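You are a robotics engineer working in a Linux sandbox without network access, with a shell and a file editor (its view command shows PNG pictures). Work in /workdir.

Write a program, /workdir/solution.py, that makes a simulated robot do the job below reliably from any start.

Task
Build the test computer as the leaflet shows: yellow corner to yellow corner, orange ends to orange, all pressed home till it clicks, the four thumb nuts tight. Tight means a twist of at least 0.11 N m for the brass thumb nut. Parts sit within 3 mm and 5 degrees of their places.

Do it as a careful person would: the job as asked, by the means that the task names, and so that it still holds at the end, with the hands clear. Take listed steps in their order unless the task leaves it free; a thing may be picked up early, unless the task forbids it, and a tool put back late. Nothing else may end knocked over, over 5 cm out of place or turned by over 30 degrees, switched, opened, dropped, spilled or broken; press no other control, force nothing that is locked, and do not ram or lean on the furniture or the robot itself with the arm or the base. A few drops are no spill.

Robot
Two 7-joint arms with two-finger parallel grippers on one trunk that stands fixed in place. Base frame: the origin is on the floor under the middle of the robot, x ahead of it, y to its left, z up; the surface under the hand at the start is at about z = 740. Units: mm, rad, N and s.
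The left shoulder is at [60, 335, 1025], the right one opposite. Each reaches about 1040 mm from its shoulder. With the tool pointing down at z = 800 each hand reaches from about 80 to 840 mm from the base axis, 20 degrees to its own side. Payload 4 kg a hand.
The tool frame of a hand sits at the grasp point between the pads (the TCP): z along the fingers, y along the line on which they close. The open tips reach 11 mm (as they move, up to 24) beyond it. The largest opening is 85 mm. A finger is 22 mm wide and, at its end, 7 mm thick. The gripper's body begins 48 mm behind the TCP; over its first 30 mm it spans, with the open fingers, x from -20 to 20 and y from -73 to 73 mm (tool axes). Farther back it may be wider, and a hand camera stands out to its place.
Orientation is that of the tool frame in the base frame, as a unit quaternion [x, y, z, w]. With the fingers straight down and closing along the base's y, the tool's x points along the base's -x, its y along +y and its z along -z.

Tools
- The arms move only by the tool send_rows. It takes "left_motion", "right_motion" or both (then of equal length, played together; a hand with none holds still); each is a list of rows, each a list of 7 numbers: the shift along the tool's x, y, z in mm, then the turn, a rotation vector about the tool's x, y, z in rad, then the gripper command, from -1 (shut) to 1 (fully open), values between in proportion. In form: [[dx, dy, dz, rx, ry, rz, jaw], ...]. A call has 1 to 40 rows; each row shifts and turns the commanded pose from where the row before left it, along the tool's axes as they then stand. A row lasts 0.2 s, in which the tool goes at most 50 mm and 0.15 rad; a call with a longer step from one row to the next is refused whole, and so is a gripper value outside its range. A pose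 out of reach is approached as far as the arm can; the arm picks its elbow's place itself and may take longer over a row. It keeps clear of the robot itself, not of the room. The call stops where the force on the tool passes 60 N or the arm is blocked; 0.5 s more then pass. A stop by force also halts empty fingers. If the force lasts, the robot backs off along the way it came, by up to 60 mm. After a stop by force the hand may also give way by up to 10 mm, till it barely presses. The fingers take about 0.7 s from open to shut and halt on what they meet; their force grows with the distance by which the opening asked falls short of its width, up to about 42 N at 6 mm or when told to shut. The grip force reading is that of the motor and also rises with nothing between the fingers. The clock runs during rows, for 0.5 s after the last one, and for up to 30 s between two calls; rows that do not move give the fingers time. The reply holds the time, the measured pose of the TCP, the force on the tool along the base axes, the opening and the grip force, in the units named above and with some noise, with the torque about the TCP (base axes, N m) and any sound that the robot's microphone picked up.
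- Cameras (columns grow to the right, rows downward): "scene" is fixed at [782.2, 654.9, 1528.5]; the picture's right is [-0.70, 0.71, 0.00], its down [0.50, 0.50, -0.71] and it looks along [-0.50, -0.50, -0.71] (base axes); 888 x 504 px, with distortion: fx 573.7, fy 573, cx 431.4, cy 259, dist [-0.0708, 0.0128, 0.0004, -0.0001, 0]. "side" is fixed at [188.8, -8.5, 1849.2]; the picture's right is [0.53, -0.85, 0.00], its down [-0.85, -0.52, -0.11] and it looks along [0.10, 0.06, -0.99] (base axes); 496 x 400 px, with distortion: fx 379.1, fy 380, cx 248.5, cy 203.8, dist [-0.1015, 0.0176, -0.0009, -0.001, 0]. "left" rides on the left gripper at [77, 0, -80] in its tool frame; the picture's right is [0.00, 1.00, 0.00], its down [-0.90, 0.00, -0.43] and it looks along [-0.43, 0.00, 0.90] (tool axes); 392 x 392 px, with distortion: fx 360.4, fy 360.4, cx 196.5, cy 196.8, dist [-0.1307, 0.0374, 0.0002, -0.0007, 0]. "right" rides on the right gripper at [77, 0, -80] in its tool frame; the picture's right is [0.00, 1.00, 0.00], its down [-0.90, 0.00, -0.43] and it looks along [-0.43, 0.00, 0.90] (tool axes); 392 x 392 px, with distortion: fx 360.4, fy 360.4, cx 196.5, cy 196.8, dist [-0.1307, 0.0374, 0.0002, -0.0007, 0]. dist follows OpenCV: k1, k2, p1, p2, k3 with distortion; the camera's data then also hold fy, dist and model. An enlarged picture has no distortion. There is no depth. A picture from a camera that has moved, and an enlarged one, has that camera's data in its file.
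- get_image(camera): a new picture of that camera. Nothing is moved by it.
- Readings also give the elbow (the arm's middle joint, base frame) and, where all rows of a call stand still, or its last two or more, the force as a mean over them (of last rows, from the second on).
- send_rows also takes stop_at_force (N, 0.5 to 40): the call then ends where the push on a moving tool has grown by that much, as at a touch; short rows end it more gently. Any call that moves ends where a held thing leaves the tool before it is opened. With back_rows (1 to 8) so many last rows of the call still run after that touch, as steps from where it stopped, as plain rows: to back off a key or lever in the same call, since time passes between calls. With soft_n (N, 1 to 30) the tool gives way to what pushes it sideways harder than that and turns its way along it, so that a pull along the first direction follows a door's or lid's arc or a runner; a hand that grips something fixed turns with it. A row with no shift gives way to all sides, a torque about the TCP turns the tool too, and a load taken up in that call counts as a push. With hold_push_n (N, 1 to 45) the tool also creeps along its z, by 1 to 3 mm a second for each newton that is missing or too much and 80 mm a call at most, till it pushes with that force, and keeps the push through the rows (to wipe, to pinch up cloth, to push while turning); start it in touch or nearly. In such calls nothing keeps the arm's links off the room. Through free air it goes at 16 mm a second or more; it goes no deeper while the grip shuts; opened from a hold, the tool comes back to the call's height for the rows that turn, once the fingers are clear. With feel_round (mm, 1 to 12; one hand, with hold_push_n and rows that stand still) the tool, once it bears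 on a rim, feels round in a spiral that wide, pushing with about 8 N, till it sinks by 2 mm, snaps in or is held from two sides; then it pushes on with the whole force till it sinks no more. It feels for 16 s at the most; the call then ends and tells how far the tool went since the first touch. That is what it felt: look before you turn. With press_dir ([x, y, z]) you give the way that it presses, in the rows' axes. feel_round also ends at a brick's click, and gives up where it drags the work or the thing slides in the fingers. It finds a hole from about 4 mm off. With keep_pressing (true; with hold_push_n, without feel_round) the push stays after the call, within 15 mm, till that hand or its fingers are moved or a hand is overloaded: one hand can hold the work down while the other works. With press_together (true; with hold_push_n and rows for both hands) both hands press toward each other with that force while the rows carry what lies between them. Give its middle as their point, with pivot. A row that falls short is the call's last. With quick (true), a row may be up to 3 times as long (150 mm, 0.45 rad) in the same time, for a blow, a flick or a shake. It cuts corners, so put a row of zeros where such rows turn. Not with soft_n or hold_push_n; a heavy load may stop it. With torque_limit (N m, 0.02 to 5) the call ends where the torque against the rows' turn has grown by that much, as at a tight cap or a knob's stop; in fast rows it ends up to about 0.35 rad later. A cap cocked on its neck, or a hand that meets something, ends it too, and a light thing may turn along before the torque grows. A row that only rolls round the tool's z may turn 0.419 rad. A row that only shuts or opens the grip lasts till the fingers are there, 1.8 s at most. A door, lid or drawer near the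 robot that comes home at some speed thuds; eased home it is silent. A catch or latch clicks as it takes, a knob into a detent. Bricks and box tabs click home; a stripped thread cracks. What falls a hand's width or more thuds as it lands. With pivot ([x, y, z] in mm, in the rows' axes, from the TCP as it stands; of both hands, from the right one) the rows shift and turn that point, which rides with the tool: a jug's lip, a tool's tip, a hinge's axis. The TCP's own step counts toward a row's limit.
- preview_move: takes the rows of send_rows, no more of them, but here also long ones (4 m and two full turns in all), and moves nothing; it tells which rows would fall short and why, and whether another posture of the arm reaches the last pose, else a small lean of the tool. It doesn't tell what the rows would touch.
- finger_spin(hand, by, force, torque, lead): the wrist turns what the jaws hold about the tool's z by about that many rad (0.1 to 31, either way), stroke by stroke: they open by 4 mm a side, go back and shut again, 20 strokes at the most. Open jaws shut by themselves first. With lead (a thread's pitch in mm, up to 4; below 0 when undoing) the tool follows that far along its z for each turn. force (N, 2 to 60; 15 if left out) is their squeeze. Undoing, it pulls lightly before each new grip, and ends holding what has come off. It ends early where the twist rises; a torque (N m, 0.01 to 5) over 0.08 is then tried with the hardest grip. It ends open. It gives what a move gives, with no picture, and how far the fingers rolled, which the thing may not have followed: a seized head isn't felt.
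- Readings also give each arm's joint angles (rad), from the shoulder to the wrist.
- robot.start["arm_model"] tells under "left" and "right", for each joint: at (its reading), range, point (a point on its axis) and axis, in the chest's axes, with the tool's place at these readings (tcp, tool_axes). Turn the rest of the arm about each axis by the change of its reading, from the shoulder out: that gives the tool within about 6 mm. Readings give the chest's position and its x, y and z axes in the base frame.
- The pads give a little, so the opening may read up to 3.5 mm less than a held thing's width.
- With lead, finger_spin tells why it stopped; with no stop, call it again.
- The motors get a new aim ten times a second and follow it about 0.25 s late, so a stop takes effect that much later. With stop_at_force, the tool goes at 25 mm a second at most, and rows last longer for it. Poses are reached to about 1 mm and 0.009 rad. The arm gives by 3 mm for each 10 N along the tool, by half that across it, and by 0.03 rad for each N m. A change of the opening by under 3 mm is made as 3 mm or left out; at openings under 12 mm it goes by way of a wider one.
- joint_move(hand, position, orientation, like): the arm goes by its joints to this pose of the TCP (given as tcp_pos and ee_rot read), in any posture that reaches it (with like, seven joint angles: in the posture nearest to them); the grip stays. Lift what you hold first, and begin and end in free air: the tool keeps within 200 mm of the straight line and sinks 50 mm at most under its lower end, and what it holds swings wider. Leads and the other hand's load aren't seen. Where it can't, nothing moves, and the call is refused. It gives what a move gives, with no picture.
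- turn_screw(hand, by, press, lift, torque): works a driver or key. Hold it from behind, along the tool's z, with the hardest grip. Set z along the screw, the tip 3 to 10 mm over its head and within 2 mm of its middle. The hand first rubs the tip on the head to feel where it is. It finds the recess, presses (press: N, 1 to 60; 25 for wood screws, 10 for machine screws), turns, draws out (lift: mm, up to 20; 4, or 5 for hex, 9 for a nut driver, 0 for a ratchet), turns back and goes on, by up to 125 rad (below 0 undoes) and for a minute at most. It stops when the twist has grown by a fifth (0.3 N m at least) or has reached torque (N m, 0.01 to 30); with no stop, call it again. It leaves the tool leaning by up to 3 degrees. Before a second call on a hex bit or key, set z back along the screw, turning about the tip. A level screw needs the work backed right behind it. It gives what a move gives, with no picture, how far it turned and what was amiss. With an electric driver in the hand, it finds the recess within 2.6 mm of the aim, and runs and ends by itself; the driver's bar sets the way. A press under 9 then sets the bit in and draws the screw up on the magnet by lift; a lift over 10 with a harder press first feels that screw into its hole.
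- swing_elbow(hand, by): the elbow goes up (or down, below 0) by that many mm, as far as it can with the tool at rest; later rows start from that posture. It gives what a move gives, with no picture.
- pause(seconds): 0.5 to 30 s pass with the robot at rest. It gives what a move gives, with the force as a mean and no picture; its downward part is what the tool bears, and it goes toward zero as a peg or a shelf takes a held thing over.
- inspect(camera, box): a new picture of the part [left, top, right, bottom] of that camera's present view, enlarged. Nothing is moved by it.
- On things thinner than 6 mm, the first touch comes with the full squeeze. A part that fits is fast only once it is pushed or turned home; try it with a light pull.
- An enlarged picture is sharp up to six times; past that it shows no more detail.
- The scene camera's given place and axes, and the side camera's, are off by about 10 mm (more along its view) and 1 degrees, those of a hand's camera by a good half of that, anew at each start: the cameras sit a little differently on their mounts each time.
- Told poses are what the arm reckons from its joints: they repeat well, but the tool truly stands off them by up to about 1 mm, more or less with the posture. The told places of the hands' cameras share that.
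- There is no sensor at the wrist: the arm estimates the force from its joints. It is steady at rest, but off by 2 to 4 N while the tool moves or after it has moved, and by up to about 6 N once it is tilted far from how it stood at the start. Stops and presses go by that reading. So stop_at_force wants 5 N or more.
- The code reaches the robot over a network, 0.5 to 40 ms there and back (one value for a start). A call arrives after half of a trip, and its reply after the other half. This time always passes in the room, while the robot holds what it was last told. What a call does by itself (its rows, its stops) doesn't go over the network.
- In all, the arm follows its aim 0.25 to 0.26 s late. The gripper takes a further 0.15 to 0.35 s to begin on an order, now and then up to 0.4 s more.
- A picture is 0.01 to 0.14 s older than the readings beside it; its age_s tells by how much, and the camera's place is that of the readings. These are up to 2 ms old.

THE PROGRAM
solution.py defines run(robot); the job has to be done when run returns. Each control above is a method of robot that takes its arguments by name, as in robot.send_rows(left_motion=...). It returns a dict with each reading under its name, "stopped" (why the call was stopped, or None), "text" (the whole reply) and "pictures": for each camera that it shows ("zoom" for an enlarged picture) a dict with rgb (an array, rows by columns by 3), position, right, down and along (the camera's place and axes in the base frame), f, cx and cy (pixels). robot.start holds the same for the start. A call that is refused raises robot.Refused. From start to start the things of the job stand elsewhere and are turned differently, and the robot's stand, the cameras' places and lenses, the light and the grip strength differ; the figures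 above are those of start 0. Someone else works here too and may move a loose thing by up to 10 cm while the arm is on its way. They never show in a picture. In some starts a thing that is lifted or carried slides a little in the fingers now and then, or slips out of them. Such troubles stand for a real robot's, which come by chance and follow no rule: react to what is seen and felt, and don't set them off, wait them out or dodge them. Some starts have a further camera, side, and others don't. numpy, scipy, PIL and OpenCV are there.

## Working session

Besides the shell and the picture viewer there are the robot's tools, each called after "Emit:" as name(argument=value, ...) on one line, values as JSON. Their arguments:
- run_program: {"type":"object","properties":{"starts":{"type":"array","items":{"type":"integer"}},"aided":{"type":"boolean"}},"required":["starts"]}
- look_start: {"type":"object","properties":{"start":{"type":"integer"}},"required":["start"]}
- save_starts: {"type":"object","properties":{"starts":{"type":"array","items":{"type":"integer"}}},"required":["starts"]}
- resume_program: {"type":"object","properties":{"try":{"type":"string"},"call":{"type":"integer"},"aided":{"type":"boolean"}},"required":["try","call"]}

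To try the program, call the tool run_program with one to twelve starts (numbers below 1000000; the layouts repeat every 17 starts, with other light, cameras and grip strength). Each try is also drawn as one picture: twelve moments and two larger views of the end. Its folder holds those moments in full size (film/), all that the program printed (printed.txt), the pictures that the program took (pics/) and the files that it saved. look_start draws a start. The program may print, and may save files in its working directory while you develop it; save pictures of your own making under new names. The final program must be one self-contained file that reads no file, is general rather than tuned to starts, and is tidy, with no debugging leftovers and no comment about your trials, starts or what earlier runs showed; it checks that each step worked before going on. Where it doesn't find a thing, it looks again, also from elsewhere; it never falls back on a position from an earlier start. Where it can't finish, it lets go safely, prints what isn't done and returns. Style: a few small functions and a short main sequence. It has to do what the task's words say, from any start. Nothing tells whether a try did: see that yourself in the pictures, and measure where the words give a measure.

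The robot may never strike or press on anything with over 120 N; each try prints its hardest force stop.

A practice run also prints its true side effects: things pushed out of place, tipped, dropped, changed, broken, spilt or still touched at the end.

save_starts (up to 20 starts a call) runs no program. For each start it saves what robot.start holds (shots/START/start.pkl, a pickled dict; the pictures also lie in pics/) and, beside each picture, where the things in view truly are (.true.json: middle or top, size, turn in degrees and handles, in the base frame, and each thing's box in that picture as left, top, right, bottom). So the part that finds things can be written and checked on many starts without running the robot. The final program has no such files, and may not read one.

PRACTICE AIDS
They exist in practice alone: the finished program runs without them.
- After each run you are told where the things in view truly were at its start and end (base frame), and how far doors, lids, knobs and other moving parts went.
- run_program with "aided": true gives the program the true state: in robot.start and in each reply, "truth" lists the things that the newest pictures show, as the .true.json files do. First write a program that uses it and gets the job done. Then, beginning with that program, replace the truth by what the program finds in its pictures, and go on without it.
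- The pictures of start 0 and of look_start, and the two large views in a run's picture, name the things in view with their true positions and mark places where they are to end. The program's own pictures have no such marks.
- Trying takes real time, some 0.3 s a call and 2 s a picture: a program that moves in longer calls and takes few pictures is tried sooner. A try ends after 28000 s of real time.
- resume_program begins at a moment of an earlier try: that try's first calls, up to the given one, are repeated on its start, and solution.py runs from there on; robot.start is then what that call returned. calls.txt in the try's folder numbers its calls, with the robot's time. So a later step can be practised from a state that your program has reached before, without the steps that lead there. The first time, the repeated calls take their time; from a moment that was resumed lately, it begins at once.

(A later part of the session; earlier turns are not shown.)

Emit:
run_program(starts=[4000,4001,4002,4003,4004,4005,4007,4011])

```text
start 4000: the program ran to its end; ended at 1005 s after 708 calls; force stops 0; side effects: none; picture: runs/041_start4000/film.png
truly, at the start (base frame, mm): green mainboard middle [458.0, 235.0, 782.0], turned -90.0 degrees; processor middle [340.0, -240.0, 767.0], turned -90.0 degrees; brass thumb nut middle [320.0, 327.0, 758.0], turned -63.0 degrees; brass thumb nut middle [223.0, 222.0, 748.0], turned 86.0 degrees; brass thumb nut middle [278.0, 226.0, 758.0], turned -90.0 degrees; brass thumb nut middle [326.0, 143.0, 758.0], turned 149.0 degrees; socket frame middle [336.0, -322.0, 764.0], turned -90.0 degrees; chipset heat sink middle [264.0, -472.0, 751.0], turned -150.0 degrees; wireless module middle [244.0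, -334.0, 755.0], turned 9.0 degrees; security module middle [270.0, -295.0, 769.0], turned -90.0 degrees; beeper module middle [228.0, -118.0, 746.0], turned -98.0 degrees; boot stick middle [270.0, -405.0, 778.0], turned -90.0 degrees; white memory module middle [443.0, -386.0, 769.0], turned -90.0 degrees; white memory module middle [443.0, -434.0, 769.0], turned -90.0 degrees; tower cooler middle [453.0, -245.0, 808.0], turned -90.0 degrees; cooler fan middle [453.0, -328.0, 792.0], turned -90.0 degrees
truly, at the end (base frame, mm): green mainboard middle [398.0, -33.0, 794.0], turned -90.0 degrees; processor middle [376.0, -37.0, 784.0], turned -90.0 degrees; brass thumb nut middle [320.0, 327.0, 758.0], turned -63.0 degrees; brass thumb nut middle [223.0, 222.0, 748.0], turned 86.0 degrees; brass thumb nut middle [278.0, 226.0, 758.0], turned -90.0 degrees; brass thumb nut middle [326.0, 143.0, 758.0], turned 149.0 degrees; socket frame middle [376.0, -38.0, 782.0], turned -90.0 degrees; chipset heat sink middle [445.0, -18.0, 788.0], turned 90.0 degrees; wireless module middle [438.0, -95.0, 796.0], turned 90.0 degrees; security module middle [445.0, -58.0, 793.0], turned 90.0 degrees; beeper module middle [481.0, 33.0, 790.0], turned -90.0 degrees; boot stick middle [314.0, -12.0, 802.0], turned -90.0 degrees; white memory module middle [367.0, -60.0, 789.0], turned -90.0 degrees; white memory module middle [443.0, -434.0, 769.0], turned -90.0 degrees; tower cooler middle [453.0, -245.0, 808.0], turned -90.0 degrees; cooler fan middle [453.0, -328.0, 792.0], turned -90.0 degrees
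Attempt 1: dev drop.
WALL LIMIT

start 4001: the program ran to its end; ended at 1091 s after 747 calls; force stops 0; side effects: none; picture: runs/041_start4001/film.png
truly, at the start (base frame, mm): green mainboard middle [458.0, 235.0, 782.0], turned -90.0 degrees; processor middle [340.0, -240.0, 767.0], turned -90.0 degrees; brass thumb nut middle [323.0, 299.0, 758.0], turned 79.0 degrees; brass thumb nut middle [239.0, 219.0, 758.0], turned 13.0 degrees; brass thumb nut middle [255.0, 284.0, 758.0], turned 90.0 degrees; brass thumb nut middle [213.0, 51.0, 748.0], turned 91.0 degrees; socket frame middle [336.0, -322.0, 764.0], turned -90.0 degrees; chipset heat sink middle [256.0, -126.0, 760.0], turned -52.0 degrees; wireless module middle [228.0, -393.0, 751.0], turned -7.0 degrees; security module middle [270.0, -295.0, 769.0], turned -90.0 degrees; beeper module middle [256.0, -445.0, 757.0], turned 13.0 degrees; boot stick middle [270.0, -405.0, 778.0], turned -90.0 degrees; white memory module middle [443.0, -386.0, 769.0], turned -90.0 degrees; white memory module middle [443.0, -434.0, 769.0], turned -90.0 degrees; tower cooler middle [453.0, -245.0, 808.0], turned -90.0 degrees; cooler fan middle [453.0, -328.0, 792.0], turned -90.0 degrees
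truly, at the end (base frame, mm): green mainboard middle [398.0, -33.0, 794.0], turned -90.0 degrees; processor middle [376.0, -38.0, 784.0], turned -90.0 degrees; brass thumb nut middle [323.0, 299.0, 758.0], turned 79.0 degrees; brass thumb nut middle [239.0, 219.0, 758.0], turned 13.0 degrees; brass thumb nut middle [255.0, 284.0, 758.0], turned 90.0 degrees; brass thumb nut middle [213.0, 51.0, 748.0], turned 91.0 degrees; socket frame middle [376.0, -38.0, 782.0], turned -90.0 degrees; chipset heat sink middle [445.0, -17.0, 788.0], turned -90.0 degrees; wireless module middle [438.0, -94.0, 796.0], turned 90.0 degrees; security module middle [445.0, -58.0, 793.0], turned -90.0 degrees; beeper module middle [481.0, 33.0, 790.0], turned 89.0 degrees; boot stick middle [270.0, -405.0, 778.0], turned -90.0 degrees; white memory module middle [443.0, -386.0, 769.0], turned -90.0 degrees; white memory module middle [443.0, -434.0, 769.0], turned -90.0 degrees; tower cooler middle [453.0, -245.0, 808.0], turned -90.0 degrees; cooler fan middle [453.0, -328.0, 792.0], turned -90.0 degrees
Attempt 1: the security module has left the fingers.
WALL LIMIT

start 4002: the program ran to its end; ended at 963 s after 661 calls; force stops 0; side effects: rig beeper is still touched; picture: runs/041_start4002/film.png
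truly, at the start (base frame, mm): green mainboard middle [458.0, 285.0, 782.0], turned -90.0 degrees; processor middle [340.0, -190.0, 767.0], turned -90.0 degrees; brass thumb nut middle [307.0, 391.0, 758.0], turned -117.0 degrees; brass thumb nut middle [256.0, 279.0, 758.0], turned -122.0 degrees; brass thumb nut middle [270.0, 414.0, 758.0], turned 170.0 degrees; brass thumb nut middle [298.0, 200.0, 758.0], turned -90.0 degrees; socket frame middle [336.0, -272.0, 764.0], turned -90.0 degrees; chipset heat sink middle [304.0, -356.0, 760.0], turned -108.0 degrees; wireless module middle [226.0, -142.0, 751.0], turned 117.0 degrees; security module middle [270.0, -245.0, 769.0], turned -90.0 degrees; beeper module middle [224.0, -302.0, 752.0], turned 177.0 degrees; boot stick middle [270.0, -355.0, 778.0], turned -90.0 degrees; white memory module middle [443.0, -336.0, 769.0], turned -90.0 degrees; white memory module middle [443.0, -384.0, 769.0], turned -90.0 degrees; tower cooler middle [453.0, -195.0, 808.0], turned -90.0 degrees; cooler fan middle [453.0, -278.0, 792.0], turned -90.0 degrees
truly, at the end (base frame, mm): green mainboard middle [398.0, 18.0, 794.0], turned -90.0 degrees; processor middle [375.0, 12.0, 784.0], turned -90.0 degrees; brass thumb nut middle [307.0, 391.0, 758.0], turned -117.0 degrees; brass thumb nut middle [256.0, 279.0, 758.0], turned -122.0 degrees; brass thumb nut middle [270.0, 414.0, 758.0], turned 170.0 degrees; brass thumb nut middle [298.0, 200.0, 758.0], turned -90.0 degrees; socket frame middle [376.0, 12.0, 782.0], turned -90.0 degrees; chipset heat sink middle [445.0, 33.0, 788.0], turned -90.0 degrees; wireless module middle [438.0, -44.0, 796.0], turned 90.0 degrees; security module middle [445.0, -8.0, 793.0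], turned 90.0 degrees; beeper module middle [481.0, 89.0, 894.0], turned 84.0 degrees; boot stick middle [270.0, -355.0, 778.0], turned -90.0 degrees; white memory module middle [443.0, -336.0, 769.0], turned -90.0 degrees; white memory module middle [443.0, -384.0, 769.0], turned -90.0 degrees; tower cooler middle [453.0, -195.0, 808.0], turned -90.0 degrees; cooler fan middle [453.0, -278.0, 792.0], turned -90.0 degrees
WALL LIMIT

start 4003: the program ran to its end; ended at 1024 s after 685 calls; force stops 0; side effects: none; picture: runs/041_start4003/film.png
truly, at the start (base frame, mm): green mainboard middle [458.0, 285.0, 782.0], turned -90.0 degrees; processor middle [340.0, -190.0, 767.0], turned -90.0 degrees; brass thumb nut middle [327.0, 407.0, 758.0], turned 108.0 degrees; brass thumb nut middle [397.0, 424.0, 748.0], turned -28.0 degrees; brass thumb nut middle [316.0, 312.0, 758.0], turned 26.0 degrees; brass thumb nut middle [576.0, 54.0, 758.0], turned 133.0 degrees; socket frame middle [336.0, -272.0, 764.0], turned -90.0 degrees; chipset heat sink middle [336.0, -355.0, 765.0], turned -90.0 degrees; wireless module middle [234.0, -89.0, 754.0], turned -42.0 degrees; security module middle [270.0, -245.0, 769.0], turned -90.0 degrees; beeper module middle [239.0, -333.0, 757.0], turned -33.0 degrees; boot stick middle [270.0, -355.0, 778.0], turned -90.0 degrees; white memory module middle [443.0, -336.0, 769.0], turned -90.0 degrees; white memory module middle [443.0, -384.0, 769.0], turned -90.0 degrees; tower cooler middle [453.0, -195.0, 808.0], turned -90.0 degrees; cooler fan middle [453.0, -278.0, 792.0], turned -90.0 degrees
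truly, at the end (base frame, mm): green mainboard middle [398.0, 16.0, 794.0], turned -90.0 degrees; processor middle [376.0, 12.0, 784.0], turned -90.0 degrees; brass thumb nut middle [327.0, 407.0, 758.0], turned 108.0 degrees; brass thumb nut middle [397.0, 424.0, 748.0], turned -28.0 degrees; brass thumb nut middle [316.0, 312.0, 758.0], turned 26.0 degrees; brass thumb nut middle [576.0, 54.0, 758.0], turned 133.0 degrees; socket frame middle [376.0, 11.0, 782.0], turned 90.0 degrees; chipset heat sink middle [445.0, 31.0, 788.0], turned -90.0 degrees; wireless module middle [438.0, -45.0, 796.0], turned 90.0 degrees; security module middle [445.0, -8.0, 793.0], turned 90.0 degrees; beeper module middle [481.0, 82.0, 790.0], turned 90.0 degrees; boot stick middle [314.0, 37.0, 802.0], turned -90.0 degrees; white memory module middle [408.0, -315.0, 763.0], turned 90.0 degrees; white memory module middle [443.0, -384.0, 769.0], turned -90.0 degrees; tower cooler middle [453.0, -196.0, 808.0], turned -90.0 degrees; cooler fan middle [453.0, -278.0, 792.0], turned -90.0 degrees
Attempt 1: dev drop.
WALL LIMIT

start 4004: the program ran to its end; ended at 1092 s after 739 calls; force stops 0; side effects: none; picture: runs/041_start4004/film.png
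truly, at the start (base frame, mm): green mainboard middle [608.0, 35.0, 782.0], turned -90.0 degrees; processor middle [490.0, -440.0, 767.0], turned -90.0 degrees; brass thumb nut middle [462.0, 164.0, 758.0], turned 65.0 degrees; brass thumb nut middle [377.0, 46.0, 747.0], turned 59.0 degrees; brass thumb nut middle [405.0, 128.0, 758.0], turned -50.0 degrees; brass thumb nut middle [404.0, -47.0, 758.0], turned -55.0 degrees; socket frame middle [486.0, -522.0, 764.0], turned -90.0 degrees; chipset heat sink middle [384.0, -659.0, 754.0], turned -135.0 degrees; wireless module middle [385.0, -492.0, 754.0], turned -59.0 degrees; security module middle [420.0, -495.0, 769.0], turned -90.0 degrees; beeper module middle [445.0, -608.0, 757.0], turned -38.0 degrees; boot stick middle [420.0, -605.0, 778.0], turned -90.0 degrees; white memory module middle [593.0, -586.0, 769.0], turned -90.0 degrees; white memory module middle [593.0, -634.0, 769.0], turned -90.0 degrees; tower cooler middle [603.0, -445.0, 808.0], turned -90.0 degrees; cooler fan middle [603.0, -528.0, 792.0], turned -90.0 degrees
truly, at the end (base frame, mm): green mainboard middle [548.0, -233.0, 794.0], turned -90.0 degrees; processor middle [526.0, -238.0, 784.0], turned -90.0 degrees; brass thumb nut middle [462.0, 164.0, 758.0], turned 65.0 degrees; brass thumb nut middle [377.0, 46.0, 747.0], turned 59.0 degrees; brass thumb nut middle [405.0, 128.0, 758.0], turned -50.0 degrees; brass thumb nut middle [404.0, -47.0, 758.0], turned -55.0 degrees; socket frame middle [526.0, -238.0, 782.0], turned -90.0 degrees; chipset heat sink middle [595.0, -218.0, 788.0], turned -90.0 degrees; wireless module middle [588.0, -295.0, 796.0], turned 90.0 degrees; security module middle [595.0, -257.0, 793.0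], turned -90.0 degrees; beeper module middle [631.0, -167.0, 790.0], turned 90.0 degrees; boot stick middle [464.0, -213.0, 802.0], turned -90.0 degrees; white memory module middle [543.0, -169.0, 798.0], turned -90.0 degrees; white memory module middle [459.0, -464.0, 760.0], turned -97.0 degrees; tower cooler middle [603.0, -445.0, 808.0], turned -90.0 degrees; cooler fan middle [603.0, -528.0, 792.0], turned -90.0 degrees
Attempt 1: dev drop.
Attempt 1: dev drop.
WALL LIMIT

start 4005: the program ran to its end; ended at 1069 s after 771 calls; force stops 0; side effects: none; picture: runs/041_start4005/film.png
truly, at the start (base frame, mm): green mainboard middle [458.0, 285.0, 782.0], turned -90.0 degrees; processor middle [340.0, -190.0, 767.0], turned -90.0 degrees; brass thumb nut middle [247.0, 390.0, 758.0], turned -48.0 degrees; brass thumb nut middle [336.0, 301.0, 758.0], turned 37.0 degrees; brass thumb nut middle [337.0, 384.0, 758.0], turned -83.0 degrees; brass thumb nut middle [247.0, 4.0, 758.0], turned -67.0 degrees; socket frame middle [336.0, -272.0, 764.0], turned -90.0 degrees; chipset heat sink middle [304.0, -397.0, 760.0], turned 176.0 degrees; wireless module middle [355.0, -415.0, 751.0], turned -91.0 degrees; security module middle [270.0, -245.0, 769.0], turned -90.0 degrees; beeper module middle [269.0, -131.0, 757.0], turned 39.0 degrees; boot stick middle [270.0, -355.0, 778.0], turned -90.0 degrees; white memory module middle [443.0, -336.0, 769.0], turned -90.0 degrees; white memory module middle [443.0, -384.0, 769.0], turned -90.0 degrees; tower cooler middle [453.0, -195.0, 808.0], turned -90.0 degrees; cooler fan middle [453.0, -278.0, 792.0], turned -90.0 degrees
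truly, at the end (base frame, mm): green mainboard middle [398.0, 19.0, 794.0], turned -90.0 degrees; processor middle [376.0, 13.0, 784.0], turned -90.0 degrees; brass thumb nut middle [247.0, 390.0, 758.0], turned -48.0 degrees; brass thumb nut middle [336.0, 301.0, 758.0], turned 37.0 degrees; brass thumb nut middle [337.0, 384.0, 758.0], turned -83.0 degrees; brass thumb nut middle [247.0, 4.0, 758.0], turned -67.0 degrees; socket frame middle [376.0, 13.0, 782.0], turned -90.0 degrees; chipset heat sink middle [445.0, 34.0, 788.0], turned -90.0 degrees; wireless module middle [438.0, -44.0, 796.0], turned -90.0 degrees; security module middle [445.0, -6.0, 793.0], turned 89.0 degrees; beeper module middle [269.0, -131.0, 757.0], turned 39.0 degrees; boot stick middle [270.0, -355.0, 778.0], turned -90.0 degrees; white memory module middle [443.0, -336.0, 769.0], turned -90.0 degrees; white memory module middle [443.0, -384.0, 769.0], turned -90.0 degrees; tower cooler middle [453.0, -195.0, 808.0], turned -90.0 degrees; cooler fan middle [453.0, -278.0, 792.0], turned -90.0 degrees
Attempt 1: the security module has slid too far in the fingers.
Attempt 2: the security module has left the fingers.
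WALL LIMIT

start 4007: the program ran to its end; ended at 1032 s after 664 calls; force stops 0; side effects: none; picture: runs/041_start4007/film.png
truly, at the start (base frame, mm): green mainboard middle [608.0, -65.0, 782.0], turned -90.0 degrees; processor middle [490.0, -540.0, 767.0], turned -90.0 degrees; brass thumb nut middle [480.0, 59.0, 758.0], turned 20.0 degrees; brass thumb nut middle [410.0, -83.0, 758.0], turned 140.0 degrees; brass thumb nut middle [392.0, -40.0, 758.0], turned -27.0 degrees; brass thumb nut middle [700.0, -257.0, 758.0], turned 21.0 degrees; socket frame middle [486.0, -622.0, 764.0], turned -90.0 degrees; chipset heat sink middle [461.0, -764.0, 754.0], turned -112.0 degrees; wireless module middle [384.0, -497.0, 754.0], turned -59.0 degrees; security module middle [420.0, -595.0, 769.0], turned -90.0 degrees; beeper module middle [397.0, -769.0, 752.0], turned -74.0 degrees; boot stick middle [420.0, -705.0, 778.0], turned -90.0 degrees; white memory module middle [593.0, -686.0, 769.0], turned -90.0 degrees; white memory module middle [593.0, -734.0, 769.0], turned -90.0 degrees; tower cooler middle [603.0, -545.0, 808.0], turned -90.0 degrees; cooler fan middle [603.0, -628.0, 792.0], turned -90.0 degrees
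truly, at the end (base frame, mm): green mainboard middle [548.0, -333.0, 794.0], turned -90.0 degrees; processor middle [526.0, -338.0, 784.0], turned -90.0 degrees; brass thumb nut middle [480.0, 59.0, 758.0], turned 20.0 degrees; brass thumb nut middle [410.0, -83.0, 758.0], turned 140.0 degrees; brass thumb nut middle [392.0, -40.0, 758.0], turned -27.0 degrees; brass thumb nut middle [700.0, -257.0, 758.0], turned 21.0 degrees; socket frame middle [526.0, -338.0, 782.0], turned -90.0 degrees; chipset heat sink middle [595.0, -318.0, 788.0], turned -90.0 degrees; wireless module middle [588.0, -395.0, 796.0], turned 90.0 degrees; security module middle [595.0, -358.0, 793.0], turned -89.0 degrees; beeper module middle [508.0, -75.0, 757.0], turned -90.0 degrees; boot stick middle [420.0, -705.0, 778.0], turned -90.0 degrees; white memory module middle [593.0, -686.0, 769.0], turned -90.0 degrees; white memory module middle [593.0, -734.0, 769.0], turned -90.0 degrees; tower cooler middle [603.0, -545.0, 808.0], turned -90.0 degrees; cooler fan middle [603.0, -628.0, 792.0], turned -90.0 degrees
Attempt 1: the mainboard has left the fingers.
WALL LIMIT

start 4011: the program ran to its end; ended at 990 s after 708 calls; force stops 0; side effects: none; picture: runs/041_start4011/film.png
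truly, at the start (base frame, mm): green mainboard middle [458.0, 185.0, 782.0], turned -90.0 degrees; processor middle [340.0, -290.0, 767.0], turned -90.0 degrees; brass thumb nut middle [317.0, 290.0, 758.0], turned -37.0 degrees; brass thumb nut middle [210.0, 212.0, 748.0], turned 91.0 degrees; brass thumb nut middle [342.0, 190.0, 758.0], turned 85.0 degrees; brass thumb nut middle [242.0, 54.0, 758.0], turned 148.0 degrees; socket frame middle [336.0, -372.0, 764.0], turned -90.0 degrees; chipset heat sink middle [226.0, -380.0, 751.0], turned -97.0 degrees; wireless module middle [219.0, -296.0, 744.0], turned 89.0 degrees; security module middle [270.0, -345.0, 769.0], turned -90.0 degrees; beeper module middle [249.0, -487.0, 757.0], turned -40.0 degrees; boot stick middle [270.0, -455.0, 778.0], turned -90.0 degrees; white memory module middle [443.0, -436.0, 769.0], turned -90.0 degrees; white memory module middle [443.0, -484.0, 769.0], turned -90.0 degrees; tower cooler middle [453.0, -295.0, 808.0], turned -90.0 degrees; cooler fan middle [453.0, -378.0, 792.0], turned -90.0 degrees
truly, at the end (base frame, mm): green mainboard middle [396.0, -83.0, 794.0], turned -91.0 degrees; processor middle [374.0, -88.0, 784.0], turned -91.0 degrees; brass thumb nut middle [317.0, 290.0, 758.0], turned -37.0 degrees; brass thumb nut middle [210.0, 212.0, 748.0], turned 91.0 degrees; brass thumb nut middle [342.0, 190.0, 758.0], turned 85.0 degrees; brass thumb nut middle [242.0, 54.0, 758.0], turned 148.0 degrees; socket frame middle [374.0, -88.0, 782.0], turned -90.0 degrees; chipset heat sink middle [443.0, -68.0, 788.0], turned -91.0 degrees; wireless module middle [435.0, -146.0, 796.0], turned -90.0 degrees; security module middle [443.0, -108.0, 793.0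], turned -91.0 degrees; beeper module middle [248.0, -488.0, 757.0], turned -38.0 degrees; boot stick middle [270.0, -455.0, 778.0], turned -90.0 degrees; white memory module middle [443.0, -436.0, 769.0], turned -90.0 degrees; white memory module middle [443.0, -484.0, 769.0], turned -90.0 degrees; tower cooler middle [453.0, -295.0, 808.0], turned -90.0 degrees; cooler fan middle [453.0, -378.0, 792.0], turned -90.0 degrees
Attempt 1: no free way for the right arm.
WALL LIMIT
```

```bash
cd /workdir; nproc; for s in 4000 4003 4004; do echo == $s; grep -n -A60 'DEV DROP' runs/041_start$s/log.txt | cut -c1-200 | head -90; done
```

```text
2
== 4000
166:[688 967 c98]   DEV DROP memory module [-31.1 -44.   64. ] tilt 2 3 of 9
167-[688 967 c98]   TROUBLE _ dev drop
168-[692 974 c98]   overlook right [-0.1  0.1 -0.1] at [ 0.1  0.2 -0.3] 0.5
169-[695 977 c98]   watch
170-[698 980 c98]   changes 669 698 [(5349, -32.0, -28.0)]
171-[707 990 c105]   recognise memory module None 5349 [-32. -28.] 3 views 0.8 L 1 [-30.4 -43.8   9.4] tilt 85 mid [366.6 -58.2 789.3]
172-[707 990 c112]   plan memory module [-30.4 -43.8   9.4] tilt 85 ready slant 5 right cost 6.7 w 35 open 49/47 slant at goal 41 left cost 4.5 w 6 open 20/20 slant at goal 0
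173-[708 1004 c112] WALL LIMIT
174-[708 1004 c112] END MB 259
== 4003
153:[633 926 c89]   DEV DROP memory module [ -88.  -354.2   19.3] tilt 1 3 of 6
154-[633 926 c89]   TROUBLE _ dev drop
155-[636 933 c89]   overlook right [-0.3 -0.1  0.1] at [-0.4 -1.  -0.1] 0.59
156-[639 935 c89]   watch
157-[642 938 c90]   changes 615 642 [(17, 48.0, 19.0), (39, 38.0, 10.0)]
158-[654 951 c94]   recognise memory module gold 1126 [ -41. -347.] 3 views 0.81 L 1 [ -41.3 -347.1   -5.1] tilt 121 mid [ 356.8 -315.6  763.9]
159-[654 951 c99]   plan memory module [ -41.3 -347.1   -5.1] tilt 121 DETOUR slant 20 DRAG right [  33.7 -347.2   -5.1] tilt 121
160-[659 971 c99]     feel nudge 7 False short by [ 0.3  0.2 -0.2] F [-1.4 -0.6  0.1]
161-[660 977 c99]     feel nudge 12 False short by [-0.4  1.3 -0.5] F [-1.1 -0.8  0.7]
162-[664 983 c100]   watch
163-[675 994 c104]   recognise memory module None 0 [  17. -335.] 3 views 0.75 L 1 [  30.9 -346.8   -5.6] tilt 121 mid [ 428.9 -315.3  763.3]
164-[675 994 c109]   plan memory module [  30.9 -346.8   -5.6] tilt 121 DETOUR slant 35 DRAG right [   5.9 -346.8   -5.6] tilt 121
165-[683 1020 c110]     feel nudge 7 False short by [-0.4 -0.2  1.1] F [ 0.  -2.   1.6]
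166-[684 1023 c110]     feel nudge 12 False short by [ 1.1 -0.1  0.9] F [ 3.2 -0.9  4.1]
167-[685 1024 c110] WALL LIMIT
168-[685 1024 c110] END MB 262
== 4004
154:[605 880 c91]   DEV DROP memory module [ -88.5 -280.8   19.2] tilt 0 2 of 4
155-[605 880 c91]   TROUBLE _ dev drop
156-[608 885 c91]   overlook right [0.1 0.  0. ] at [ 0.2 -0.   0.2] 0.59
157-[612 891 c91]   watch
158-[616 897 c92]   changes 585 616 []
159-[628 911 c96]   recognise memory module gold 1018 [ -99. -253.] 3 views 0.8 L 1 [ -96.3 -261.1   -9.4] tilt 114 mid [ 453.7 -478.   761.2]
160-[628 911 c99]   plan memory module [ -96.3 -261.1   -9.4] tilt 114 DETOUR slant 20 DRAG right [-141.3 -261.    -9.4] tilt 114
161-[635 934 c99]     feel nudge 7 False short by [ 0.2 -0.1  0. ] F [-0.2 -0.5  1.5]
162-[636 937 c99]     feel nudge 12 False short by [ 0.8 -0.1 -0.2] F [ 1.2 -0.2  1.2]
163-[641 945 c100]   watch
164-[650 954 c104]   recognise memory module None 0 [-156. -246.] 3 views 0.82 L 1 [-139.8 -253.4   -9.7] tilt 114 mid [ 411.4 -470.5  760.9]
165-[650 954 c108]   plan memory module [-139.8 -253.4   -9.7] tilt 114 ready slant 26 right cost 4.1 w 35 open 49/47 slant at goal 48 left cost 4.9 w 6 open 20/20 slant at goal 0
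166-[653 967 c109]   refit grasp MEMORY moved [0.5 0.2 0. ] [ 0.2  0.3 -0.1] score 0.83
167-[659 976 c109]   grasped memory module width 35.6 of 35.0
168-[662 980 c109]   narrow route right False fetch mount
169-[670 991 c109]   survey measure_slip got 1 of 2
170-[670 991 c109]   side check 2 views 0.74 [ 0.4 -0.4 -0.7] [-0.1  0.6 -0.8] 
171-[673 996 c109]   refit grasp MEMORY moved [-0.4 -0.3 -0. ] [0.3 0.2 0. ] score 0.84
172-[679 1004 c109]   grasped memory module width 5.9 of 6.0
173-[679 1004 c109]   release memory module [ 34.5 221.3  91.6] tilt 48 F [-0.1 -1.4 -0.2] w 35.6
174-[682 1008 c109]   skirted [ 34.6 221.7  91.2] tilt 48
175-[687 1019 c110]   hold 1 views 0.7 [0.2 0.1 0.1] [0. 0. 0.] free [ 0.1 -0.2  0. ] 0.70/0.70
176-[688 1019 c110]   refit aim BOARD moved [0. 0. 0.] [ 0. -0. -0.] score 0.57
177-[693 1027 c110]     heard snap
178-[694 1028 c110]     insert feel:[-0.5 -0.4  5.6] 19:[ 0.5 -0.5  0.9] F6*
179-[694 1028 c110]    spots True
180-[694 1028 c110]   release memory module [-4.1 63.1  2.6] tilt 0 F [0.6 1.4 5.6] w 5.9
181-[697 1032 c110]   placed, clicks 1
182-[698 1033 c110] CHECKPOINT before 12 memory module call 698 MB 250
183-[705 1046 c110]   overlook right [-0.2 -0.2 -0.1] at [ 0.1 -0.2  0.1] 0.6
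184-[708 1050 c110]   watch
185-[708 1050 c111]   plan memory module [  45.  -401.4  -27.2] tilt 1 ready slant 1 right cost 5.4 w 6 open 20/15 slant at goal 0
186-[711 1055 c111]   refit grasp MEMORY moved [-0.1  0.6  0. ] [0.3 0.3 0.2] score 0.71
187-[717 1064 c111]   grasped memory module width 6.4 of 6.0
188:[724 1073 c111]   DEV DROP memory module [ -87.8 -226.3   17.6] tilt 0 3 of 5
189-[724 1073 c111]   TROUBLE _ dev drop
190-[727 1079 c111]   overlook right [ 0.3  0.1 -0. ] at [ 0.4 -0.2  0.1] 0.6
191-[730 1082 c112]   watch
192-[733 1086 c112]   changes 705 733 []
193-[739 1092 c112] WALL LIMIT
194-[739 1092 c112] END MB 250
```

```bash
cd /workdir; for s in 4000 4001 4002 4003 4004 4005 4007 4011; do echo == $s; grep -E 'leaflet|TROUBLE|STOPPED|skirted|STOCK' runs/041_start$s/log.txt | cut -c1-170; tail -2 runs/041_start$s/log.txt| cut -c1-150; done
```

```text
== 4000
[24 30 c6] leaflet LEAFLET_STAND [220.  115.5 -38.4] [ -3.  -66.1   0.5] 0.61
[221 263 c46] STOCK []
[686 964 c98]   skirted [ -88.8 -139.5   18.7] tilt 4
[688 967 c98]   TROUBLE _ dev drop
[708 1004 c112] WALL LIMIT
[708 1004 c112] END MB 259
== 4001
[24 28 c6] leaflet LEAFLET_STAND [239.   60.3 -38.8] [ -8.1 -66.5  -0.4] 0.34
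[225 278 c44] STOCK []
[491 697 c82]     STOPPED send_rows stopped in row 4 (right hand): the held thing left the tool; the commanded pose is now the measured one
[492 699 c82]   TROUBLE send the security module has left the fingers
[747 1091 c129] WALL LIMIT
[747 1091 c129] END MB 277
== 4002
[29 39 c6] leaflet LEAFLET_STAND [207.9  48.1 -37.8] [  1.  -65.8   0.4] 0.38
[217 257 c42] STOCK []
[661 963 c151]   hold 1 views 0.11 [0. 0. 0.] [0. 0. 0.] free [-0.   0.1  0. ] 0.11/0.11
[661 963 c151] END MB 245
== 4003
[26 34 c6] leaflet LEAFLET_STAND [226.1  32.4 -38.4] [  3.3 -66.1   0.4] 0.29
[209 258 c36] STOCK []
[633 926 c89]   TROUBLE _ dev drop
[685 1024 c110] WALL LIMIT
[685 1024 c110] END MB 262
== 4004
[25 31 c6] leaflet LEAFLET_STAND [ 214.2 -101.3  -37.8] [  3.3 -65.9   0.1] 0.27
[223 281 c42] STOCK []
[605 880 c91]   TROUBLE _ dev drop
[682 1008 c109]   skirted [ 34.6 221.7  91.2] tilt 48
[724 1073 c111]   TROUBLE _ dev drop
[739 1092 c112] WALL LIMIT
[739 1092 c112] END MB 250
== 4005
[29 36 c6] leaflet LEAFLET_STAND [233.6  43.  -38.3] [ -8.4 -65.9   0.7] 0.55
[234 279 c49] STOCK []
[524 730 c90]   TROUBLE place the security module has slid too far in the fingers
[669 934 c114]     STOPPED send_rows stopped in row 13 (left hand): the held thing left the tool; the commanded pose is now the measured one
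[670 936 c114]   TROUBLE send the security module has left the fingers
[771 1069 c128] WALL LIMIT
[771 1069 c128] END MB 279
== 4007
[25 29 c6] leaflet LEAFLET_STAND [230.6  78.9 -38.2] [  2.6 -65.9   0.2] 0.46
[262 331 c48] STOCK []
[281 358 c49]     STOPPED send_rows stopped in row 3 (right hand): the held thing left the tool; the commanded pose is now the measured one
[282 360 c49]   TROUBLE send the mainboard has left the fingers
[664 1032 c167] WALL LIMIT
[664 1032 c167] END MB 265
== 4011
[24 29 c6] leaflet LEAFLET_STAND [ 242.4 -110.9  -38.3] [  4.8 -66.    0. ] 0.26
[224 277 c43] STOCK []
[701 974 c90]   TROUBLE travel no free way for the right arm
[708 990 c90] WALL LIMIT
[708 990 c90] END MB 259
```

```bash
cd /workdir; tail -22 runs/041_start4011/log.txt | cut -c1-220; echo; tail -42 runs/041_start4002/log.txt | cut -c1-220; echo; tail -45 runs/041_start4007/log.txt | cut -c1-220
```

```text
[619 857 c87] CHECKPOINT before 9 beeper module call 619 MB 259
[622 862 c87]   overlook right [ 0.2 -0.2  0. ] at [-1.8 -0.4 -0.6] 0.58
[625 865 c87]   watch
[625 865 c87]   plan beeper module [-143.  -394.7  -21.3] tilt 89 ready slant 39 right cost 18.1 w 12 open 26/26 slant at goal 50
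[629 874 c88]   refit grasp BEEPER moved [0.  0.3 0.6] [ 0.1  0.  -0.4] score 0.56
[635 882 c88]   grasped beeper module width 12.0 of 11.8
[652 907 c89]   side check 3 views 0.33 [-1.2  0.  -0.9] [-6.9 -1.   6.8] 
[656 914 c89]   hold 1 views 0.37 [ 0.1 -0.   0.1] [ 0.   0.4 -0.2] free [ 0.   0.4 -0.2] 0.36/0.37
[657 914 c89]   refit aim BOARD moved [-0.4  0.1  0. ] [ 0. -0.  0.] score 0.65
[666 926 c89]     insert feel:[ 0.5 -0.5  7.5] 19:[ 0.4 -0.6  7.4] F6 25:[-0.2 -1.3  6.9] F5
[676 939 c89]     insert feel:[0.3 0.2 7.3] 19:[0.4 0.6 6.7] F5 25:[0.5 1.1 6.3] F6
[686 952 c89]     insert feel:[ 0.8 -0.6  6.9] 19:[ 0.6 -0.1  6.6] F5 25:[0.  0.2 5.3] F5
[688 955 c89]    spots False
[698 964 c90]   side check 3 views 0.45 [ 0.1 -0.  -1.8] [10.3 -7.7 -6.9] 
[699 969 c90]   narrow route right False aim place
[701 974 c90]   narrow route right False aim place
[701 974 c90]   TROUBLE travel no free way for the right arm
[701 974 c90]   put_away beeper module
[705 986 c90]     feel set_down 7 False short by [-0.1  0.   1.5] F [-3.7 -1.2  6.5]
[705 986 c90]   release beeper module [-143.1 -394.5  -20.6] tilt 89 F [-3.7 -1.2  6.5] w 12.0
[708 990 c90] WALL LIMIT
[708 990 c90] END MB 259

[505 707 c101]   refit aim BOARD moved [ 0.8  1.  -0. ] [ 0.  0. -0.] score 0.63
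[512 716 c101]     heard snap
[512 716 c101]     insert feel:[ 0.1 -0.3  5.4] 19:[0.2 0.4 0.1] F4*
[512 716 c101]    spots True
[512 716 c101]   release wireless module [ 40.3 -61.5   0.6] tilt 1 F [0.5 2.6 3.5] w 8.6
[515 720 c101]   placed, clicks 1
[516 721 c101] CHECKPOINT before 8 security module call 516 MB 245
[519 726 c101]   overlook left [ 0.7  0.8 -0.1] at [ 0.   0.2 -0.1] 0.67
[523 732 c102]   watch
[523 732 c103]   plan security module [-127.7 -262.4  -23.2] tilt 1 ready slant 10 right cost 4.5 w 6 open 20/20 slant at goal 10
[526 739 c103]   refit grasp SECURITY moved [0.5 0.4 0. ] [ 0.1 -0.1  2.2] score 0.58
[532 747 c103]   grasped security module width 6.1 of 5.6
[540 760 c103]   hold 1 views 0.47 [-0.3  0.1 -0.2] [-0.7 -0.2 -0.2] free [-0.7 -0.2 -0.2] 0.47/0.38
[541 760 c103]   refit aim BOARD moved [-0.2  0.9  0. ] [ 0.  -0.   0.1] score 0.69
[547 768 c103]     heard snap
[548 769 c103]     insert feel:[0.3 0.2 5.7] 19:[ 0.5 -0.7 -0. ] F4*
[548 769 c103]    spots True
[548 769 c103]   release security module [ 47.6 -24.2   0.5] tilt 1 F [1.8 0.3 4.1] w 6.1
[551 773 c103]   placed, clicks 1
[552 774 c103] CHECKPOINT before 9 beeper module call 552 MB 245
[556 782 c104]   overlook left [ 0.8  0.1 -0. ] at [ 0.9  0.3 -0.1] 0.67
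[561 790 c104]   watch
[561 790 c146]   plan beeper module [-174.6 -319.1  -15.6] tilt 179 ready slant 21 right cost 7.7 w 5 open 19/17 slant at goal 78 left cost 8.0 w 12 open 26/26 slant at goal 0
[564 826 c146]   refit grasp BEEPER moved [-0.5  0.5  0. ] [0.1 0.4 0.3] score 0.59
[569 833 c146]   grasped beeper module width 5.0 of 5.1
[583 853 c147]   side check 3 views 0.65 [ 0.2  0.1 -1.4] [-0.  -0.1  0. ] 
[587 862 c147]   refit grasp BEEPER moved [-0.2 -0.3  0. ] [-0.1 -0.8  0.7] score 0.61
[593 870 c147]   grasped beeper module width 11.9 of 11.8
[593 870 c147]   release beeper module [ 31.  -30.  209.2] tilt 83 F [-1.4  1.  -0.4] w 4.7
[609 897 c148]   side check 3 views 0.55 [-0.3  0.3 -0.3] [-0.5 -0.1 -0.6] 
[613 904 c149]   hold 1 views 0.51 [ 0.1 -0.2  0.1] [-0.  -0.7 -0.1] free [-0.  -0.7 -0.1] 0.51/0.48
[614 904 c149]   refit aim BOARD moved [0.3 0.3 0. ] [ 0. -0.  0.] score 0.81
[623 917 c149]     insert feel:[ 0.2 -0.5  6.1] 19:[0.6 1.5 4.7] F5 25:[ 0.3  5.8 -0.5] F6
[625 920 c149]    spots False
[636 932 c150]   side check 3 views 0.52 [ 2.8  0.2 -3.1] [ 0.  25.9  1.1] 
[641 941 c150]   hold 1 views 0.5 [ 0.3 -0.1  0.2] [-0.   2.4 -0.3] free [-0.   2.4 -0.3] 0.50/0.48
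[642 941 c150]   refit aim BOARD moved [-0.7 -0.1  0. ] [ 0.1 -0.   0. ] score 0.79
[651 953 c150]     insert feel:[-0.1  0.3  6.2] 19:[-0.1 -6.3 -0. ] F5 25:[ 0.3 -7.2 -6.7] F4
[653 956 c150]    spots False
[661 963 c151] WALL LIMIT
[661 963 c151]   hold 1 views 0.11 [0. 0. 0.] [0. 0. 0.] free [-0.   0.1  0. ] 0.11/0.11
[661 963 c151] END MB 245

[515 764 c130]   watch
[528 789 c136]   recognise wireless module None 0 [100. 266.] 3 views 0.49 L 1 [100.2 276.8 -12.7] tilt 89 mid [648.2 -73.2 765.6]
[528 789 c136]   plan wireless module [100.2 276.8 -12.7] tilt 89 ready slant 49 right cost 12.0 w 8 open 22/22 slant at goal 40
[532 804 c136]   refit grasp WIRELESS moved [0.  0.3 0. ] [-0.   0.1  0. ] score 0.52
[538 812 c136]   grasped wireless module width 8.7 of 8.3
[545 822 c137]   hold 1 views 0.6 [-0.1 -0.  -0. ] [-0.2 -0.6 -0.1] free [-0.2 -0.6 -0.1] 0.60/0.57
[546 822 c137]   refit aim BOARD moved [ 0.5 -0.2  0.5] [ 0.1 -0.  -0. ] score 0.58
[552 831 c137]     heard snap
[553 832 c137]     insert feel:[-0.2  0.5  4.9] 19:[-0.  -0.1 -0.5] F5*
[553 832 c137]    spots True
[553 832 c137]   release wireless module [ 40.5 -62.3   0.6] tilt 1 F [-0.9  0.7  5.3] w 8.7
[556 836 c137]   placed, clicks 1
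[557 837 c137] CHECKPOINT before 8 security module call 557 MB 265
[561 844 c137]   overlook right [ 0.2 -0.1  0. ] at [-0.   0.2  0.2] 0.55
[564 847 c137]   watch
[564 847 c138]   plan security module [-126.8 -261.8  -23.2] tilt 2 ready slant 2 right cost 3.3 w 6 open 20/20 slant at goal 0
[567 853 c138]   refit grasp SECURITY moved [-0.3 -0.2 -0. ] [-0.   0.   0.4] score 0.51
[573 862 c138]   grasped security module width 6.1 of 5.6
[581 871 c138]   hold 1 views 0.37 [-0.2 -0.1 -0.2] [-0.7  1.5  0.4] free [-0.7  1.5  0.4] 0.37/0.19
[582 871 c138]   refit aim BOARD moved [-0.1  0.   0. ] [0. 0. 0.] score 0.55
[588 880 c138]     heard snap
[589 881 c138]     insert feel:[0.1 0.2 5.7] 19:[ 0.4 -0.  -0.5] F4*
[589 881 c138]    spots True
[589 881 c138]   release security module [ 47.2 -24.6   0.2] tilt 0 F [0.3 2.3 4. ] w 6.1
[592 885 c138]   placed, clicks 1
[593 886 c138] CHECKPOINT before 9 beeper module call 593 MB 265
[596 891 c138]   overlook right [ 0.4  0.3 -0. ] at [0.4 0.5 0.1] 0.53
[599 895 c139]   watch
[599 895 c146]   plan beeper module [-150.9 -436.2  -15.2] tilt 179 DETOUR slant 49 right cost 22.4 w 11 open 16/25 slant at goal 40
[602 908 c146]   refit grasp BEEPER moved [ 0.6 -0.1 -0. ] [ 0.2 -0.7  0.5] score 0.58
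[608 916 c146]   grasped beeper module width 10.8 of 11.0
[616 935 c147]     feel set_down 7 False short by [-0.6 -0.5  1.8] F [-2.   0.9  3.8]
[616 935 c147]   release beeper module [-48.8 267.8 -21. ] tilt 90 F [-2.   0.9  3.8] w 10.8
[623 948 c147]   watch
[632 958 c151]   recognise beeper module None 0 [-41. 260.] 3 views 0.57 L 1 [-48.4 269.  -22.2] tilt 89 mid [508.3 -72.6 756.2]
[632 958 c158]   plan beeper module [-48.4 269.  -22.2] tilt 89 DETOUR slant 4 right cost 4.9 w 12 open 26/26 slant at goal 4
[636 976 c158]   refit grasp BEEPER moved [-0.3  0.3 -0. ] [-0.1 -0.3 -0.1] score 0.52
[640 982 c158]   grasped beeper module width 11.6 of 11.8
[646 997 c159]     feel set_down 7 False short by [ 0.2 -0.7 -0.2] F [-1.9  2.5  0.9]
[646 997 c159]   release beeper module [-28.1 259.1 -22.2] tilt 89 F [-1.9  2.5  0.9] w 11.6
[654 1011 c159]   watch
[663 1023 c161]   recognise beeper module None 0 [-39. 259.] 3 views 0.61 L 1 [-28.9 258.9 -22. ] tilt 91 mid [507.9 -74.2 756. ]
[663 1023 c167]   plan beeper module [-28.9 258.9 -22. ] tilt 91 DETOUR slant 3 right cost 4.5 w 12 open 26/26 slant at goal 3
[664 1032 c167] WALL LIMIT
[664 1032 c167] END MB 265
```

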